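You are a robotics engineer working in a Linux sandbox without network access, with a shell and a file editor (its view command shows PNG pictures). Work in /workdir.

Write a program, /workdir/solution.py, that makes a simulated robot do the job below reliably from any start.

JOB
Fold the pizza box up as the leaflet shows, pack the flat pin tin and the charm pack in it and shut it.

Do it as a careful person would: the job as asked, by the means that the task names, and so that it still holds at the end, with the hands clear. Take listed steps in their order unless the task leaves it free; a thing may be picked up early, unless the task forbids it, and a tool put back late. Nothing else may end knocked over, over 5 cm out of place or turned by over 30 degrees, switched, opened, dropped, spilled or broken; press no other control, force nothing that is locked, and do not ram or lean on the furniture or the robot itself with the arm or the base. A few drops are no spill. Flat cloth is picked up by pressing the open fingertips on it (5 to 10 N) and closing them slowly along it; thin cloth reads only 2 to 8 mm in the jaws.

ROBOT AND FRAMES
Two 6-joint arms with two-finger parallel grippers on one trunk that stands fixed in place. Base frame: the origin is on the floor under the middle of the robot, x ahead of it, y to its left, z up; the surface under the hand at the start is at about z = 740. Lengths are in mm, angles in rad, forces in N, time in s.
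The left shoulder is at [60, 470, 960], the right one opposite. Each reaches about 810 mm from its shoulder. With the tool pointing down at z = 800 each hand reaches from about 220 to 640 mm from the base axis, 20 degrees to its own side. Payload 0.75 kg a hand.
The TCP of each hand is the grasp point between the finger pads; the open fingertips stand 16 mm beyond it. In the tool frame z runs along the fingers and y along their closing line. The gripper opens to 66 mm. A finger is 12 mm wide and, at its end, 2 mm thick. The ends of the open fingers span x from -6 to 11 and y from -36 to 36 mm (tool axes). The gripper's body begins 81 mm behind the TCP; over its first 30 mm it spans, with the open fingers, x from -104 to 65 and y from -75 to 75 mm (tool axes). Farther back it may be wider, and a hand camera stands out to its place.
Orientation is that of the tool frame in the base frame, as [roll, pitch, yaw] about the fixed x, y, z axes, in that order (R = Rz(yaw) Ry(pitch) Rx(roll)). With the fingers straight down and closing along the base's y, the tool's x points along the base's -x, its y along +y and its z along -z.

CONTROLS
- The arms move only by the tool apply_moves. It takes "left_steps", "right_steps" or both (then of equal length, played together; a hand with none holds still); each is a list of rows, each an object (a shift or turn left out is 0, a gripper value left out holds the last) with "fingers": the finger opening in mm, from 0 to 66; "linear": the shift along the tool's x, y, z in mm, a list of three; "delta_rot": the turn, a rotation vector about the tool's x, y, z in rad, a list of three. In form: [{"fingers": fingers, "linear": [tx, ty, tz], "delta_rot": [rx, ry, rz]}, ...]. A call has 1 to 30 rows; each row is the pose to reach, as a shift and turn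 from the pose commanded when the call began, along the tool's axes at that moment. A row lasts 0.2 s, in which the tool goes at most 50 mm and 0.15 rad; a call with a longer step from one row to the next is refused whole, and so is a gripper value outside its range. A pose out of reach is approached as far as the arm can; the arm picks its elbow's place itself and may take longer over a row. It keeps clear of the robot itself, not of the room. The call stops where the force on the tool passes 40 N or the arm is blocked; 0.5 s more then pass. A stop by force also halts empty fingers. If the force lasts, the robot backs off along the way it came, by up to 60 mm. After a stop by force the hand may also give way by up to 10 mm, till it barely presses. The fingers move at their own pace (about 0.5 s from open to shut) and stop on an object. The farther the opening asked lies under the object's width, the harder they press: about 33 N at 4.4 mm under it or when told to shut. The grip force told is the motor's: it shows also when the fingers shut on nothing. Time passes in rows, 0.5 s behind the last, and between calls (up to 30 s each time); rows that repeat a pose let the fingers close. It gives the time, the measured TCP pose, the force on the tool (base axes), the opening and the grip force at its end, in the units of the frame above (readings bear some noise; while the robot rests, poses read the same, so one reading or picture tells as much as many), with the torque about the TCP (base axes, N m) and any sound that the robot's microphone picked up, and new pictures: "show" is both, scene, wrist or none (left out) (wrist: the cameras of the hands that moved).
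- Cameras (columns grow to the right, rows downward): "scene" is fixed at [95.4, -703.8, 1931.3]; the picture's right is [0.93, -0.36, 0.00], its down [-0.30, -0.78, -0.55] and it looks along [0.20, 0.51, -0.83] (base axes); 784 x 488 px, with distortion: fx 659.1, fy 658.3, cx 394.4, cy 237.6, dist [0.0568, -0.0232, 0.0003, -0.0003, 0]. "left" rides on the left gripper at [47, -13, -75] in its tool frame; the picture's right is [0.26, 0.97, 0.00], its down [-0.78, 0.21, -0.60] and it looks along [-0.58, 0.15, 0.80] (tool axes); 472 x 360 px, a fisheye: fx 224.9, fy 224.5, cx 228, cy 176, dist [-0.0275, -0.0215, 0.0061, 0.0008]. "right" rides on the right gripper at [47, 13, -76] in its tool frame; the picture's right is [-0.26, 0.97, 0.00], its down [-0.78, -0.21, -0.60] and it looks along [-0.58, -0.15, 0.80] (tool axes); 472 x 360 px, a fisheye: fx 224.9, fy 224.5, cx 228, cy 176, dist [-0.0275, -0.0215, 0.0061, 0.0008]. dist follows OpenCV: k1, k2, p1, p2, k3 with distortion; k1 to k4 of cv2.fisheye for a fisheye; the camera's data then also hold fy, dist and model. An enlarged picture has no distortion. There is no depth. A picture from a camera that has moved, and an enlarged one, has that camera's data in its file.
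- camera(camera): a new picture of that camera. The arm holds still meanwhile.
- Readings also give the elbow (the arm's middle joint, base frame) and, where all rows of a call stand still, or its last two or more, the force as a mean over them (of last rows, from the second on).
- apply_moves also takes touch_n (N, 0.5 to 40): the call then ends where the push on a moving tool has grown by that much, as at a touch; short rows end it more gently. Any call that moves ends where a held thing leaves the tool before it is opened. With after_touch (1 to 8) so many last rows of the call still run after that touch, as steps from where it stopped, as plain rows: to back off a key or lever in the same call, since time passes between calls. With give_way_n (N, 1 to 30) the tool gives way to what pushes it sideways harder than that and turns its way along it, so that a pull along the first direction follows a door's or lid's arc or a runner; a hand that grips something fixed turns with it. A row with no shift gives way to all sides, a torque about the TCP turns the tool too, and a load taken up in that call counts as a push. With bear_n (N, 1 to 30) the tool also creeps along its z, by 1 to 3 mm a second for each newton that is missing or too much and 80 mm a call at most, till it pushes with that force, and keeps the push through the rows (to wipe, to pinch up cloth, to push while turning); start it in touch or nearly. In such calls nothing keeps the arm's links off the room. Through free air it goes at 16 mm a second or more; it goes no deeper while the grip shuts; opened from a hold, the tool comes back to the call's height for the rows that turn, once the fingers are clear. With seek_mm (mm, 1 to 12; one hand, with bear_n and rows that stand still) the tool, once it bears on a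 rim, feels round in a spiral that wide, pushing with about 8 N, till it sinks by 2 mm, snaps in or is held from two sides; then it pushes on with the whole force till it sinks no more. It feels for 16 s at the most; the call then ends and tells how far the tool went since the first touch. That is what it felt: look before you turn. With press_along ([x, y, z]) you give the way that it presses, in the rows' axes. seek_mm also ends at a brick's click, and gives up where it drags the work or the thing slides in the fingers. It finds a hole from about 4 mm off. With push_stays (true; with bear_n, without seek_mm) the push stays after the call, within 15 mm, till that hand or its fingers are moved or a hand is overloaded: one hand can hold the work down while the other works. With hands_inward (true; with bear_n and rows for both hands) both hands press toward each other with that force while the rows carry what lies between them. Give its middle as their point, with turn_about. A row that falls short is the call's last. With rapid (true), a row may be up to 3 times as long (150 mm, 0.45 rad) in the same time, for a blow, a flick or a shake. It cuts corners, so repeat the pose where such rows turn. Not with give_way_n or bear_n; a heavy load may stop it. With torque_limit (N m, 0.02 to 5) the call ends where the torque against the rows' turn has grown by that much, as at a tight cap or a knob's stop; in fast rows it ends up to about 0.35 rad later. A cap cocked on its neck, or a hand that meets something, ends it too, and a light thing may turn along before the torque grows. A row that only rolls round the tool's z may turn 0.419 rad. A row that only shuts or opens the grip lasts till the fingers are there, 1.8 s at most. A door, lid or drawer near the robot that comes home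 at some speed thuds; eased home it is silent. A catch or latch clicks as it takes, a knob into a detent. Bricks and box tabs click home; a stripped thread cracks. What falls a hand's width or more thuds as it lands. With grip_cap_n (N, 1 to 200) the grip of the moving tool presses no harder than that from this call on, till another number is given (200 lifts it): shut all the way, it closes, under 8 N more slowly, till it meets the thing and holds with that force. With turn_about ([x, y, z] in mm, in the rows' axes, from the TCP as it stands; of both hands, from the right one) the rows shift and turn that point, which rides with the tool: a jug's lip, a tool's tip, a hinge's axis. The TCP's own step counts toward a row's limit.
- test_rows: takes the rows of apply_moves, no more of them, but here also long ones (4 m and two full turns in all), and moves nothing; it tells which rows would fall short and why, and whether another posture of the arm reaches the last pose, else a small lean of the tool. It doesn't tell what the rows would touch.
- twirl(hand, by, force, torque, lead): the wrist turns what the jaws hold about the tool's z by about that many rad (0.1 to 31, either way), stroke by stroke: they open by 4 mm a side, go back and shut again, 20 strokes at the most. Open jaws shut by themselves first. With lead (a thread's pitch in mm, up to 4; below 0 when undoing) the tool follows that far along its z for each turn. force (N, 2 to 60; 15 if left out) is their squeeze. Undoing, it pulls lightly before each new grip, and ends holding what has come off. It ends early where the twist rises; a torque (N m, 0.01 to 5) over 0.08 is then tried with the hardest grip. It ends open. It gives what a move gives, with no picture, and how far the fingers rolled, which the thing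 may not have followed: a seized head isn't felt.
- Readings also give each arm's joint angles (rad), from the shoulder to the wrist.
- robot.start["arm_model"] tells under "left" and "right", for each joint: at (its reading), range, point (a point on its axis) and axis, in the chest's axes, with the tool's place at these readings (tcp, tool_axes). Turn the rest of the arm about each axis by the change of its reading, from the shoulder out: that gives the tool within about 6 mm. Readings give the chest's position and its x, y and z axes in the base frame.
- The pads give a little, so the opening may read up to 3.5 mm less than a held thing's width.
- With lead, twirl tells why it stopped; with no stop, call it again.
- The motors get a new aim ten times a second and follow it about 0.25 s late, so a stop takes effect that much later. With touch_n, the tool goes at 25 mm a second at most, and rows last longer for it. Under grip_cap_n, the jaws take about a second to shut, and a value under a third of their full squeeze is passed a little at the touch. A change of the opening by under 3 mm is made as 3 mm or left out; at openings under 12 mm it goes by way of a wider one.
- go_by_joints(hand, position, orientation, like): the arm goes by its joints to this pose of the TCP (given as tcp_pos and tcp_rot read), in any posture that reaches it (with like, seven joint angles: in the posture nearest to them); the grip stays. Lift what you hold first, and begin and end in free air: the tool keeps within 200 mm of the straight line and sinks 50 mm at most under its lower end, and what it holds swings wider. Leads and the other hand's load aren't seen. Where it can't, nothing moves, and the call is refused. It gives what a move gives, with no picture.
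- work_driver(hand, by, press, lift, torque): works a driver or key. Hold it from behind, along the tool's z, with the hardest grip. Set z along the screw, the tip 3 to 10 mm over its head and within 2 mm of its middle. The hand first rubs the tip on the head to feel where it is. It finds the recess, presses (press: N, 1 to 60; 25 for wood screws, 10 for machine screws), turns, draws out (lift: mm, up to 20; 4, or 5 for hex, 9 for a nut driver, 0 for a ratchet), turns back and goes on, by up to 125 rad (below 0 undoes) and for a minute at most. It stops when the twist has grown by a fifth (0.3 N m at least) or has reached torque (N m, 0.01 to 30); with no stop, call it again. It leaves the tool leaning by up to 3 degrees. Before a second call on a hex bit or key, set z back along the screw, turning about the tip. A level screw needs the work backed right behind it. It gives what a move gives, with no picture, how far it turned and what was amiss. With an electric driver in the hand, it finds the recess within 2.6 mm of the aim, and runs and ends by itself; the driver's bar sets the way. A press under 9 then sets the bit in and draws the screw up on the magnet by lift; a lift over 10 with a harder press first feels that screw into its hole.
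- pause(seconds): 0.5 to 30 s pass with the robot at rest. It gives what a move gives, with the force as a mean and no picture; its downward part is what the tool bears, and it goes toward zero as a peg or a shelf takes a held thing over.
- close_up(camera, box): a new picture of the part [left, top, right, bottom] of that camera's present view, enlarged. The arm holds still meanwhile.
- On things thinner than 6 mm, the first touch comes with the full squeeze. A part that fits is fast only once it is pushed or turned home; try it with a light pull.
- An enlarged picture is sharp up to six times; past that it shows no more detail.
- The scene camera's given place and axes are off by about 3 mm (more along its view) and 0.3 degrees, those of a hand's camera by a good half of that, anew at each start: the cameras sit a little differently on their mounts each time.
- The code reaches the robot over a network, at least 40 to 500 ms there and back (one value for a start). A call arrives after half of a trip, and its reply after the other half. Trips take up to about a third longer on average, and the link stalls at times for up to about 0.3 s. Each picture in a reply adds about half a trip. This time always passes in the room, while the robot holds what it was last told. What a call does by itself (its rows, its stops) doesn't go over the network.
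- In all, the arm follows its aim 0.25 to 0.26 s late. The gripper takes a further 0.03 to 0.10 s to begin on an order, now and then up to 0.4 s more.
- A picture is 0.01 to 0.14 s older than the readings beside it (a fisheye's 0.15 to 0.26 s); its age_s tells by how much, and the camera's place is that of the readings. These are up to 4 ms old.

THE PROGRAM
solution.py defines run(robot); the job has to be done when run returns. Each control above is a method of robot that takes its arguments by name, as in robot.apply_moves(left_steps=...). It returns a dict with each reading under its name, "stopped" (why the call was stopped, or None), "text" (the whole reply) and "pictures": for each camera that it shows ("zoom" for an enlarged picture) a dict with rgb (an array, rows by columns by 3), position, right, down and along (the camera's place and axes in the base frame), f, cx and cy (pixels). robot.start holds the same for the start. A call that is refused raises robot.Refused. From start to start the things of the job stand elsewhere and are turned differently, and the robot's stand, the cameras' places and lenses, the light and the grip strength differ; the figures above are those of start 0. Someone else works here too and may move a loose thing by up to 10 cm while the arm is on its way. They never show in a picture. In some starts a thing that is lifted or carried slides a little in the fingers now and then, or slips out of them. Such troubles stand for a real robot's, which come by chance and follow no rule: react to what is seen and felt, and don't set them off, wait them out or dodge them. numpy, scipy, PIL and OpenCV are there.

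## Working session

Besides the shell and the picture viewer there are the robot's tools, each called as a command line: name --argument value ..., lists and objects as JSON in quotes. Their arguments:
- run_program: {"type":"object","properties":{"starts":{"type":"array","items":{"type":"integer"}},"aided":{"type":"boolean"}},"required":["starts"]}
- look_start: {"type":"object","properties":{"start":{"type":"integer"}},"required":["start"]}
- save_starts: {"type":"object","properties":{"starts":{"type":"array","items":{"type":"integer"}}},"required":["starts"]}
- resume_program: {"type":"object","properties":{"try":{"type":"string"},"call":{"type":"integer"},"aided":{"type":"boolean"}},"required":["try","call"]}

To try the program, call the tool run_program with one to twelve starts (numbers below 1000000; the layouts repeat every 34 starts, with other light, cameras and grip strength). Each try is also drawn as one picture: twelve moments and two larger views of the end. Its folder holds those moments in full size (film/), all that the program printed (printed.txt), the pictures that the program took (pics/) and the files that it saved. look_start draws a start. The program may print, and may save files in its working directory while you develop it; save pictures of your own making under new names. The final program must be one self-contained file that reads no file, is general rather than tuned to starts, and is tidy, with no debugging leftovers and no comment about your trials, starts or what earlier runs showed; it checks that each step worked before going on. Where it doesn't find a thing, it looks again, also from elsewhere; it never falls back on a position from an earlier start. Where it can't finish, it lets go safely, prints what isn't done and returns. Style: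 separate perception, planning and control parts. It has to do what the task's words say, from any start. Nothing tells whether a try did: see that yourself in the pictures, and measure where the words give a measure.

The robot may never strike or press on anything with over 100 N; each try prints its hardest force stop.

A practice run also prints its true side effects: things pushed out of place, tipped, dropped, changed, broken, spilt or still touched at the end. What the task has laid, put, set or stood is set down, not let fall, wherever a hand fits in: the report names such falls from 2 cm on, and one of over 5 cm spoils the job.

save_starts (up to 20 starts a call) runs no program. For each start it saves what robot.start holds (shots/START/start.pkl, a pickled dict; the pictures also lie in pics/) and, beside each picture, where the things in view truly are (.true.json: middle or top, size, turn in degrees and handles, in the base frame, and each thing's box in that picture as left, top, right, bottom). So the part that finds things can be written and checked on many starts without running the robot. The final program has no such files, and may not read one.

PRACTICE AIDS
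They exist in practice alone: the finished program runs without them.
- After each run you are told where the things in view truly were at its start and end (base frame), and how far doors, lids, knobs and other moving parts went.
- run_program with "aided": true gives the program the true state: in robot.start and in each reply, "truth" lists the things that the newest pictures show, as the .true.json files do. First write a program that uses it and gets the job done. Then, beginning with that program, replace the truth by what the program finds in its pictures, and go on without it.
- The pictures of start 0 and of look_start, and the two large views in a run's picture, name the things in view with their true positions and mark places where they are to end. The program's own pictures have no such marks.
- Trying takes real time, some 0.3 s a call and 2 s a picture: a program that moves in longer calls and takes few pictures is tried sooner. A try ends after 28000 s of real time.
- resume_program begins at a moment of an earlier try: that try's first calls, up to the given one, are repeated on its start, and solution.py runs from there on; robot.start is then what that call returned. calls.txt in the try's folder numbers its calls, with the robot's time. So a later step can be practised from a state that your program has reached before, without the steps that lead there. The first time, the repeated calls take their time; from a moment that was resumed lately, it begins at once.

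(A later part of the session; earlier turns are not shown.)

```bash
cd /workdir && cat src/c_ctl.py; cat sm.sh; cat lg.sh
```

```text
# ======================================================================== control

class Stopped(Exception):
    """A manoeuvre did not go as planned; it may be tried again."""


class Step:
    """A place in the box's frame for the working point of a hand to go to. What is left out stays as it is.

    R: the tool's axes; push: the force to exert; point: the working point in the tool frame; pace: mm for each row;
    wait: rows to stand still after it.
    """

    def __init__(self, at=None, R=None, push=None, fingers=None, point=None, pace=40., wait=0):
        self.at, self.R, self.push, self.fingers, self.point = at, R, push, fingers, point
        self.pace, self.wait = pace, wait

    def moved(self, shift, pace=40.):
        return Step(self.at + shift, self.R, None, self.fingers, self.point, pace)


class Arm:
    """Leads a point of one hand along true places, and aims past them by what sag, friction and a push take away."""
    SAG = vec(0, -2.3, -.1, 0, .3, 0), vec(0, 57.8, 21.9, 108, 55, -148)
    FRICTION = vec(2.7, 5, 6.1, 2.7, 5, 3.8), vec(.2, .585, .5, .23, .1, .06)
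    STIFFNESS = vec(250, 260, 500, 55, 100, 30)

    def __init__(self, name, world, reply):
        self.name, self.world, self.chain = name, world, world.chains[name]
        self.toward = Y if name == 'left' else -Y
        self.point, self.push, self.fingers = vec(5, 0, FINGER_END), np.zeros(3), 66.
        self.way, self.trim = np.zeros(6), np.zeros((2, 6))
        self.read(reply)
        self.command, self.goal, self.lost = self.reading, self.q, True

    def read(self, reply):
        name = self.name
        if name + '_tcp_pos' in reply:
            self.reading = vec(*reply[name + '_tcp_pos']), Rotation.from_euler('xyz', reply[name + '_tcp_rot']).as_matrix()
            self.q = self.chain.inverse(*self.reading, np.delete(reply[name + '_joint angles'], 2) * self.chain.mirror)
            self.opening, self.force = reply[name + '_opening'], vec(*reply[name + '_wrist_force'])

    def pose(self, q=None):
        """The true place of the working point and the tool's true axes."""
        p, R = self.world.into_box(*self.world.tool(self.name, self.q if q is None else q))
        return p + R @ self.point, R

    def aim(self):
        return self.pose(self.goal)

    def miss(self):
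        return self.pose()[0] - self.aim()[0]

    def joints(self, p, R, near):
        o, B = self.world.box()
        return self.world.readings(self.name, o + B @ p, B @ R, near)

    def levers(self, q, point, push):
        return self.chain.levers(q, point, self.world.box()[1] @ push)

    def band(self, q, point, push):
        """The middle and the half width of the band in which each joint comes to rest off its command."""
        bend = self.SAG[1] * self.chain.weight_levers(q) - 1000 * self.levers(q, point, push) / self.STIFFNESS
        return (self.SAG[0] + bend) / 1000, (self.FRICTION[0] + self.FRICTION[1] * np.abs(bend)) / 1000

    def reaches(self, steps, wrist_bend=.15):
        """Whether the arm gets through these steps with room to spare in all joints, and with elbow and wrist well bent."""
        now = (*self.aim(), self.point, np.zeros(3))
        for step in steps:
            at, R, point, push = now = [old if new is None else new
                                        for old, new in zip(now, (step.at, step.R, step.point, step.push))]
            q = self.joints(at - R @ point, R, None)
            middle, half = self.band(q, point, push)
            straight = q[2] < .73 or q[4] * np.sin(max(abs(q[3]), np.pi / 2)) < wrist_bend
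            if straight or (q - middle - half < Chain.LOW + .05).any() or (q - middle + half > Chain.HIGH - .02).any():
                return False
        return True

    def shares(self):
        return np.array([1 + self.way, 1 - self.way]) / 2

    def rows(self, steps):
        """The commanded poses and openings for these steps, one for each row."""
        rows, last = [], self.command
        for step in steps:
            self.point = self.point if step.point is None else step.point
            (p0, R0), f0 = self.aim(), self.push
            p1, R1, f1 = (old if new is None else np.asarray(new, float)
                          for old, new in ((p0, step.at), (R0, step.R), (f0, step.push)))
            self.fingers = self.fingers if step.fingers is None else step.fingers
            swing = rotvec(R0.T @ R1)
            count = int(max(norm(p1 - p0) / step.pace, norm(swing) / min(.13, step.pace / 150), norm(f1 - f0) / 4)) + 1
            for share in np.arange(1, count + 1) / count:
                R = R0 @ turn(swing * share)
                q = self.joints(p0 + (p1 - p0) * share - R @ self.point, R, self.goal)
                self.way = np.clip(self.way + (q - self.goal) / .002, -1, 1)
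                self.goal, self.push = q, f0 + (f1 - f0) * share
                middle, half = self.band(q, self.point, self.push)
                pose = self.chain.forward(q - middle + self.way * half - (self.shares() * self.trim).sum(0))[:2]
                rows += self.bridge(last, *pose, self.fingers)
                last = pose
            rows += [(*last, self.fingers)] * step.wait
        return rows

    @staticmethod
    def bridge(last, p, R, fingers):
        """As many rows as it takes to get from one commanded pose to another."""
        swing = rotvec(last[1].T @ R)
        count = int(max(norm(p - last[0]) / 48, norm(swing) / .145)) + 1
        return [(last[0] + (p - last[0]) * k / count, last[1] @ turn(swing * k / count), fingers) for k in range(1, count + 1)]

    def relative(self, rows):
        p0, R0 = self.command
        return [dict(linear=((p - p0) @ R0).tolist(), delta_rot=rotvec(R0.T @ R).tolist(), fingers=float(f)) for p, R, f in rows]

    def halted(self, for_good):
        """After a stop the robot commands the pose that it has, with an allowance for sag."""
        self.command = self.chain.forward(self.q - .73 * self.band(self.q, self.point, np.zeros(3))[0])[:2]
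        self.lost = True
        if for_good:
            self.goal, self.push = self.q, np.zeros(3)

    def learn(self):
        """Notes, after a free move, by how much each joint missed on its present way."""
        if not self.lost:
            self.trim = np.clip(self.trim + .4 * self.shares() * (self.q - self.goal), -.006, .006)


class Rig:
    """The robot: plays steps with one hand or both and takes pictures."""
    MOST_ROWS = 30

    def __init__(self, robot, world):
        self.robot, self.world, self.clicks = robot, world, 0
        self.arms = [Arm(name, world, robot.start) for name in ('left', 'right')]
        self.last = self.arms[0]

    def call(self, control, **arguments):
        try:
            reply = getattr(self.robot, control)(**arguments)
        except self.robot.Refused as refusal:
            raise Stopped(f'a call was refused: {refusal}')
        self.clicks += reply['text'].partition('heard:')[2].count('click')
        for arm in self.arms:
            arm.read(reply)
        return reply

    def play(self, plans, carrying=False, **options):
        """Plays each arm's steps, all at once. Card that slides out from between the jaws is no reason to stop."""
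        rows, self.last = {arm: arm.rows(steps) for arm, steps in plans.items()}, next(iter(plans))
        while rows:
            length = max(map(len, rows.values()))
            rows = {arm: r + r[-1:] * (length - len(r)) for arm, r in rows.items()}
            done = min(length, self.MOST_ROWS)
            reply = self.call('apply_moves', **{arm.name + '_steps': arm.relative(r[:done]) for arm, r in rows.items()}, **options)
            if reply['stopped']:
                rows = {arm: rows.get(arm, [(*arm.command, arm.fingers)] * length) for arm in self.arms}
                slid = re.search(r'row (\d+).*held thing left', reply['stopped'])
                if carrying or not slid:
                    self.halt(reply['stopped'])
                for arm in self.arms:
                    arm.halted(for_good=False)
                done = min(int(slid[1]), done) - 1
            elif 'out of reach' in reply['text']:
                for arm in rows:
                    arm.halted(for_good=True)
                raise Stopped('a pose was out of reach')
            else:
                for arm, r in rows.items():
                    arm.command = r[done - 1][:2]
            rows = {arm: arm.bridge(arm.command, *r[done]) + r[done + 1:] for arm, r in rows.items() if r[done:]}
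        if any(arm.push[2] < -21 and arm.force[2] < 8 for arm in self.arms):
            self.halt('a hand has ceased to press')

    def halt(self, why):
        for arm in self.arms:
            arm.halted(for_good=True)
        raise Stopped(why)

    def move(self, arm, *steps, **options):
        self.play({arm: steps}, **options)

    def go(self, arm, step, over=100.):
        """Takes a hand to a step's place in free air: up, across at that height or higher, and down."""
        arm.point = vec(5, 0, FINGER_END)
        at, steps = arm.aim()[0], []
        if arm.push.any():
            steps += [Step(push=np.zeros(3)), Step(at + 15 * Z, pace=8)]
        if at[2] < over:
            steps.append(Step(at + max(over - at[2], 15) * Z, pace=25))
        if arm.goal[4] < 0:
            self.move(arm, *steps, Step(wait=1))
            self.sync(arm, 30)
            steps = []
        end = arm.joints(step.at - step.R @ step.point, step.R, arm.goal)
        if abs(end[5] - arm.goal[5]) > 1.5:
            # The shortest turn might take the wrist past the end of its range.
            steps.append(Step(np.maximum((at + step.at) / 2, (-np.inf, -np.inf, over)), arm.pose((arm.goal + end) / 2)[1]))
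        if step.at[2] < over:
            steps.append(step.moved((over - step.at[2]) * Z))
        self.move(arm, *steps, step.moved(0, 25 if step.at[2] < over else 40))
        if norm(arm.miss()) > 18 and not arm.lost:
            self.halt('a hand did not get to its place')
        arm.learn()

    def insist(self, arm, most, beyond=0.):
        """Pushes harder, up to that force, till the hand has got to its aim or that far beyond it."""
        along = unit(arm.push)
        give = 1000 * (arm.levers(arm.q, arm.point, along) ** 2 / arm.STIFFNESS).sum()
        while beyond - arm.miss() @ along > .8 and norm(arm.push) < most - .01:
            force = norm(arm.push) + np.clip((beyond - arm.miss() @ along) / give, 2, 6)
            self.move(arm, Step(push=along * min(force, most), wait=1))

    def sync(self, arm, lift=15.):
        """Makes the commanded pose known exactly, and bends the wrist the usual way, by going to a pose just above the present one."""
        p, R = arm.reading[0] + lift * Z, arm.reading[1]
        posture = np.insert(arm.chain.inverse(p, R) * arm.chain.mirror, 2, 0)
        self.call('go_by_joints', hand=arm.name, position=p.tolist(), like=posture.tolist(),
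                  orientation=Rotation.from_matrix(R).as_euler('xyz').tolist())
        arm.command, arm.goal, arm.push, arm.lost = (p, R), arm.q, np.zeros(3), False
        middle, half = arm.band(arm.q, arm.point, arm.push)
        arm.way = np.clip((arm.chain.inverse(p, R, arm.q) - arm.q + middle) / half, -1, 1)

    def picture(self, name):
        return View(self.call('camera', camera=name)['pictures'][name])
#!/bin/sh
# sm.sh RUN : notable lines
for d in /workdir/runs/$1*; do echo "## $(basename $d)"; python3 - $d/log.txt <<'PY'
import sys,re
for l in open(sys.argv[1]):
    l=l.rstrip(); m=re.search(r' q([\d.]+)(?: h([\d.]+))?',l); e=re.search(r'E \[([^]]*)\]',l)
    if m:
        E=[abs(float(x)) for x in e[1].split()] if e else [0,0,0]
        big=[x for x in re.findall(r'[a-z][a-z ]+[+-]?=-?\d+\([+-]\d+\)',l) if abs(int(x[x.index('(')+1:-1]))>5]
        if float(m[1])<.55 or (m[2] and float(m[2])<.53) or max(E[:2])>3.5 or E[2]>1.2 or 'ALT' in l or (big and m[2]): print((l[:e.end()] if e else l),*big)
    elif l.startswith(('PRINT','{','<run','Assert')) or re.match(r'\w+Error',l): print(l[:230 if l[0]=='{' else 150])
    elif l.startswith('== state'): last=l
print(last)
PY
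done
#!/bin/sh
# lg.sh RUN [all]
d=$(ls -d /workdir/runs/$1* | head -1)
if [ -n "$2" ]; then cut -c1-170 $d/log.txt; else grep -v -E '^#[0-9]+ [lr] (go|hold|park)' $d/log.txt | grep -v -E 'T \[[^]]*\] [-0-9.]+ $' | cut -c1-170; fi
```

```bash
cd /workdir && cat > fin.sh <<'E'
#!/bin/sh
cd /workdir; cat src/a_geom.py src/b_see.py src/c_ctl.py src/d_plan.py > solution.py; python3 -m py_compile solution.py; md5sum solution.py
E
chmod +x fin.sh; ./fin.sh; mkdir -p old/v15; cp src/*.py old/v15/
```

```text
c3e5f0d9812b8bb55e8cd3a813467a34  solution.py
```

run_program --starts '[25,26,27]'

```text
start 25: the program ran to its end; ended at 729 s after 295 calls; force stops 0; side effects: none; picture: runs/128_start25/film.png
truly, at the start (base frame, mm): pizza box middle [440.0, -140.0, 741.0], turned 180.0 degrees; flat pin tin middle [333.0, 183.0, 756.0], turned -88.0 degrees; pizza box inside top [440.0, -142.0, 743.0], turned 180.0 degrees; charm pack middle [426.0, 192.0, 756.0], turned -79.0 degrees; notions board middle [380.0, 188.0, 744.0], turned -84.0 degrees; pizza box inner wall middle [440.0, 36.0, 741.0], turned to 0.0 degrees (shut 90.0, open 0.0); pizza box wall top middle [440.0, 9.0, 741.0], turned to -0.0 degrees (shut 90.0, open 0.0); pizza box right side middle [324.0, -140.0, 741.0], turned to 0.0 degrees (shut 90.0, open 0.0); pizza box right front ear middle [324.0, -18.0, 741.0], turned to -0.0 degrees (shut 90.0, open 0.0); pizza box front wall middle [440.0, -19.0, 741.0], turned to -0.0 degrees (shut 90.0, open 0.0); pizza box right back ear middle [324.0, -261.0, 741.0], turned to 0.0 degrees (shut 90.0, open 0.0); pizza box back wall middle [440.0, -262.0, 741.0], turned to -0.0 degrees (shut 90.0, open 0.0); pizza box left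 front ear middle [556.0, -18.0, 741.0], turned to -0.0 degrees (shut 90.0, open 0.0); pizza box left side middle [556.0, -140.0, 741.0], turned to 0.0 degrees (shut 90.0, open 0.0); pizza box right lid wing middle [334.0, -381.0, 741.0], turned to 0.0 degrees (shut 90.0, open 0.0); pizza box left back ear middle [556.0, -261.0, 741.0], turned to 0.0 degrees (shut 90.0, open 0.0)
truly, at the end (base frame, mm): notions board middle [380.0, 187.0, 744.0], turned -84.0 degrees; pizza box wall top middle [410.0, 55.0, 790.0], turned to 90.8 degrees (shut 90.0, open 0.0); pizza box front wall middle [410.0, 58.0, 766.0], turned to 89.4 degrees (shut 90.0, open 0.0); pizza box inner wall middle [410.0, 51.0, 766.0], turned to 88.4 degrees (shut 90.0, open 0.0); pizza box right front ear middle [347.0, 57.0, 766.0], turned to 89.6 degrees (shut 90.0, open 0.0); pizza box lid flap middle [409.0, 47.0, 764.0], turned to 85.4 degrees (shut 90.0, open 0.0); pizza box lid middle [407.0, -46.0, 787.0], turned to 94.3 degrees (shut 90.0, open 0.0); pizza box right side middle [315.0, -36.0, 766.0], turned to 89.5 degrees (shut 90.0, open 0.0); pizza box right lid wing middle [320.0, -40.0, 768.0], turned to 91.2 degrees (shut 90.0, open 0.0); pizza box left side middle [499.0, -41.0, 766.0], turned to 89.5 degrees (shut 90.0, open 0.0); pizza box back wall middle [404.0, -136.0, 766.0], turned to 87.6 degrees (shut 90.0, open 0.0)
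truly, parts that move: pizza box inner wall turns from 90 (shut) to 0 (open) degrees: 0 at the start, 0 to 109.2 on the way, 88.4 at the end; pizza box wall top turns from 90 (shut) to 0 (open) degrees: -0 at the start, -0.1 to 97.5 on the way, 90.8 at the end; pizza box right side turns from 90 (shut) to 0 (open) degrees: 0 at the start, -0.1 to 152.5 on the way, 89.5 at the end; pizza box right front ear turns from 90 (shut) to 0 (open) degrees: -0 at the start, -40 to 160.5 on the way, 89.6 at the end; pizza box front wall turns from 90 (shut) to 0 (open) degrees: -0 at the start, -0 to 90.5 on the way, 89.4 at the end; pizza box right back ear turns from 90 (shut) to 0 (open) degrees: 0 at the start, -40.4 to 163.5 on the way, 89.5 at the end; pizza box back wall turns from 90 (shut) to 0 (open) degrees: -0 at the start, -0.2 to 90.5 on the way, 87.6 at the end; pizza box left front ear turns from 90 (shut) to 0 (open) degrees: -0 at the start, -27.3 to 164 on the way, 89.6 at the end
The box is folded, packed and shut.

start 26: the program ran to its end; ended at 323 s after 157 calls; force stops 0; side effects: none; picture: runs/128_start26/film.png
truly, at the start (base frame, mm): pizza box middle [440.0, -40.0, 741.0], turned -180.0 degrees; flat pin tin middle [446.0, 371.0, 756.0], turned 160.0 degrees; pizza box inside top [440.0, -42.0, 743.0], turned -180.0 degrees; charm pack middle [420.0, 281.0, 756.0], turned 169.0 degrees; notions board middle [433.0, 326.0, 744.0], turned 164.0 degrees; pizza box right side middle [324.0, -40.0, 741.0], turned to 0.0 degrees (shut 90.0, open 0.0); pizza box inner wall middle [440.0, 136.0, 741.0], turned to 0.0 degrees (shut 90.0, open 0.0); pizza box right front ear middle [324.0, 82.0, 741.0], turned to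 -0.0 degrees (shut 90.0, open 0.0); pizza box wall top middle [440.0, 109.0, 741.0], turned to -0.0 degrees (shut 90.0, open 0.0); pizza box front wall middle [440.0, 81.0, 741.0], turned to -0.0 degrees (shut 90.0, open 0.0); pizza box right back ear middle [324.0, -161.0, 741.0], turned to 0.0 degrees (shut 90.0, open 0.0); pizza box back wall middle [440.0, -162.0, 741.0], turned to -0.0 degrees (shut 90.0, open 0.0); pizza box left front ear middle [556.0, 82.0, 741.0], turned to -0.0 degrees (shut 90.0, open 0.0); pizza box right lid wing middle [334.0, -281.0, 741.0], turned to 0.0 degrees (shut 90.0, open 0.0); pizza box left side middle [556.0, -40.0, 741.0], turned to 0.0 degrees (shut 90.0, open 0.0); pizza box lid middle [440.0, -278.0, 741.0], turned to 0.0 degrees (shut 90.0, open 0.0)
truly, at the end (base frame, mm): pizza box middle [404.0, -108.0, 741.0], turned 175.0 degrees; flat pin tin middle [446.0, 371.0, 756.0], turned 160.0 degrees; pizza box inside top [404.0, -110.0, 743.0], turned 175.0 degrees; charm pack middle [420.0, 281.0, 756.0], turned 169.0 degrees; pizza box lid middle [385.0, -345.0, 742.0], turned to -1.3 degrees (shut 90.0, open 0.0); pizza box lid flap middle [376.0, -456.0, 742.0], turned to 0.0 degrees (shut 90.0, open 0.0); pizza box right lid wing middle [279.0, -340.0, 742.0], turned to 1.4 degrees (shut 90.0, open 0.0); pizza box inner wall middle [418.0, 68.0, 742.0], turned to 0.0 degrees (shut 90.0, open 0.0); pizza box wall top middle [416.0, 40.0, 742.0], turned to 0.1 degrees (shut 90.0, open 0.0); pizza box left lid wing middle [490.0, -357.0, 742.0], turned to 1.4 degrees (shut 90.0, open 0.0); pizza box front wall middle [414.0, 12.0, 742.0], turned to -0.0 degrees (shut 90.0, open 0.0); pizza box back wall middle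 [394.0, -229.0, 742.0], turned to 1.0 degrees (shut 90.0, open 0.0); pizza box right front ear middle [299.0, 23.0, 747.0], turned to 0.3 degrees (shut 90.0, open 0.0); pizza box right back ear middle [279.0, -219.0, 747.0], turned to 0.5 degrees (shut 90.0, open 0.0); pizza box left back ear middle [466.0, -209.0, 771.0], turned to 85.4 degrees (shut 90.0, open 0.0); notions board middle [433.0, 326.0, 744.0], turned 164.0 degrees
truly, parts that move: pizza box right side turns from 90 (shut) to 0 (open) degrees: 0 at the start, -0.2 to 12.2 on the way, 12.2 at the end; pizza box inner wall turns from 90 (shut) to 0 (open) degrees: 0 at the start, 0 to 0 on the way, 0 at the end; pizza box right front ear turns from 90 (shut) to 0 (open) degrees: -0 at the start, -0.4 to 0.5 on the way, 0.3 at the end; pizza box wall top turns from 90 (shut) to 0 (open) degrees: -0 at the start, -0.1 to 0.1 on the way, 0.1 at the end; pizza box front wall turns from 90 (shut) to 0 (open) degrees: -0 at the start, -0 to 3.2 on the way, -0 at the end; pizza box right back ear turns from 90 (shut) to 0 (open) degrees: 0 at the start, -0.2 to 0.5 on the way, 0.5 at the end; pizza box back wall turns from 90 (shut) to 0 (open) degrees: -0 at the start, -0 to 16.9 on the way, 1 at the end; pizza box left front ear turns from 90 (shut) to 0 (open) degrees: -0 at the start, -36.3 to 0.2 on the way, -18.5 at the end
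Trying again to fold the side walls up: the box is not where it was
Gave up at: turn the ears in. Not done: turn the ears in, fold the front wall and latch it, fold the wings and the flap up, raise the back wall, pack the things, shut the lid.

start 27: the program ran to its end; ended at 738 s after 288 calls; force stops 0; side effects: none; picture: runs/128_start27/film.png
truly, at the start (base frame, mm): pizza box middle [390.0, -90.0, 741.0], turned 180.0 degrees; flat pin tin middle [434.0, 212.0, 756.0], turned -87.0 degrees; pizza box inside top [390.0, -92.0, 743.0], turned 180.0 degrees; charm pack middle [527.0, 223.0, 756.0], turned -78.0 degrees; pizza box right side middle [274.0, -90.0, 741.0], turned to 0.0 degrees (shut 90.0, open 0.0); pizza box right front ear middle [274.0, 32.0, 741.0], turned to -0.0 degrees (shut 90.0, open 0.0); pizza box right back ear middle [274.0, -211.0, 741.0], turned to 0.0 degrees (shut 90.0, open 0.0); pizza box front wall middle [390.0, 31.0, 741.0], turned to -0.0 degrees (shut 90.0, open 0.0); pizza box wall top middle [390.0, 59.0, 741.0], turned to -0.0 degrees (shut 90.0, open 0.0); pizza box back wall middle [390.0, -212.0, 741.0], turned to -0.0 degrees (shut 90.0, open 0.0); pizza box inner wall middle [390.0, 86.0, 741.0], turned to 0.0 degrees (shut 90.0, open 0.0); notions board middle [480.0, 217.0, 744.0], turned -83.0 degrees; pizza box left side middle [506.0, -90.0, 741.0], turned to 0.0 degrees (shut 90.0, open 0.0); pizza box left front ear middle [506.0, 32.0, 741.0], turned to -0.0 degrees (shut 90.0, open 0.0); pizza box right lid wing middle [284.0, -331.0, 741.0], turned to 0.0 degrees (shut 90.0, open 0.0); pizza box left back ear middle [506.0, -211.0, 741.0], turned to 0.0 degrees (shut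 90.0, open 0.0)
truly, at the end (base frame, mm): notions board middle [484.0, 215.0, 744.0], turned -83.0 degrees; pizza box wall top middle [396.0, 51.0, 790.0], turned to 93.9 degrees (shut 90.0, open 0.0); pizza box front wall middle [396.0, 55.0, 766.0], turned to 89.4 degrees (shut 90.0, open 0.0); pizza box inner wall middle [396.0, 47.0, 766.0], turned to 85.3 degrees (shut 90.0, open 0.0); pizza box lid flap middle [396.0, 43.0, 767.0], turned to 86.2 degrees (shut 90.0, open 0.0); pizza box lid middle [400.0, -49.0, 789.0], turned to 93.5 degrees (shut 90.0, open 0.0); pizza box right side middle [308.0, -46.0, 766.0], turned to 89.7 degrees (shut 90.0, open 0.0); pizza box right lid wing middle [313.0, -50.0, 770.0], turned to 91.2 degrees (shut 90.0, open 0.0); pizza box left side middle [491.0, -39.0, 766.0], turned to 91.1 degrees (shut 90.0, open 0.0); pizza box back wall middle [403.0, -140.0, 766.0], turned to 87.5 degrees (shut 90.0, open 0.0); pizza box leaflet middle [707.0, -129.0, 873.0], turned -87.0 degrees
truly, parts that move: pizza box right side turns from 90 (shut) to 0 (open) degrees: 0 at the start, 0 to 152 on the way, 89.7 at the end; pizza box right front ear turns from 90 (shut) to 0 (open) degrees: -0 at the start, -38.1 to 161.1 on the way, 89.6 at the end; pizza box right back ear turns from 90 (shut) to 0 (open) degrees: 0 at the start, -38.5 to 164.4 on the way, 89.4 at the end; pizza box front wall turns from 90 (shut) to 0 (open) degrees: -0 at the start, -0 to 90.5 on the way, 89.4 at the end; pizza box wall top turns from 90 (shut) to 0 (open) degrees: -0 at the start, -0.1 to 97.4 on the way, 93.9 at the end; pizza box back wall turns from 90 (shut) to 0 (open) degrees: -0 at the start, -0 to 90.5 on the way, 87.5 at the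 end; pizza box inner wall turns from 90 (shut) to 0 (open) degrees: 0 at the start, 0 to 111.1 on the way, 85.3 at the end; pizza box left side turns from 90 (shut) to 0 (open) degrees: 0 at the start, 0 to 152.8 on the way, 91.1 at the end
Trying again to pack the charm pack: the jaws missed the charm pack
The box is folded, packed and shut.
```

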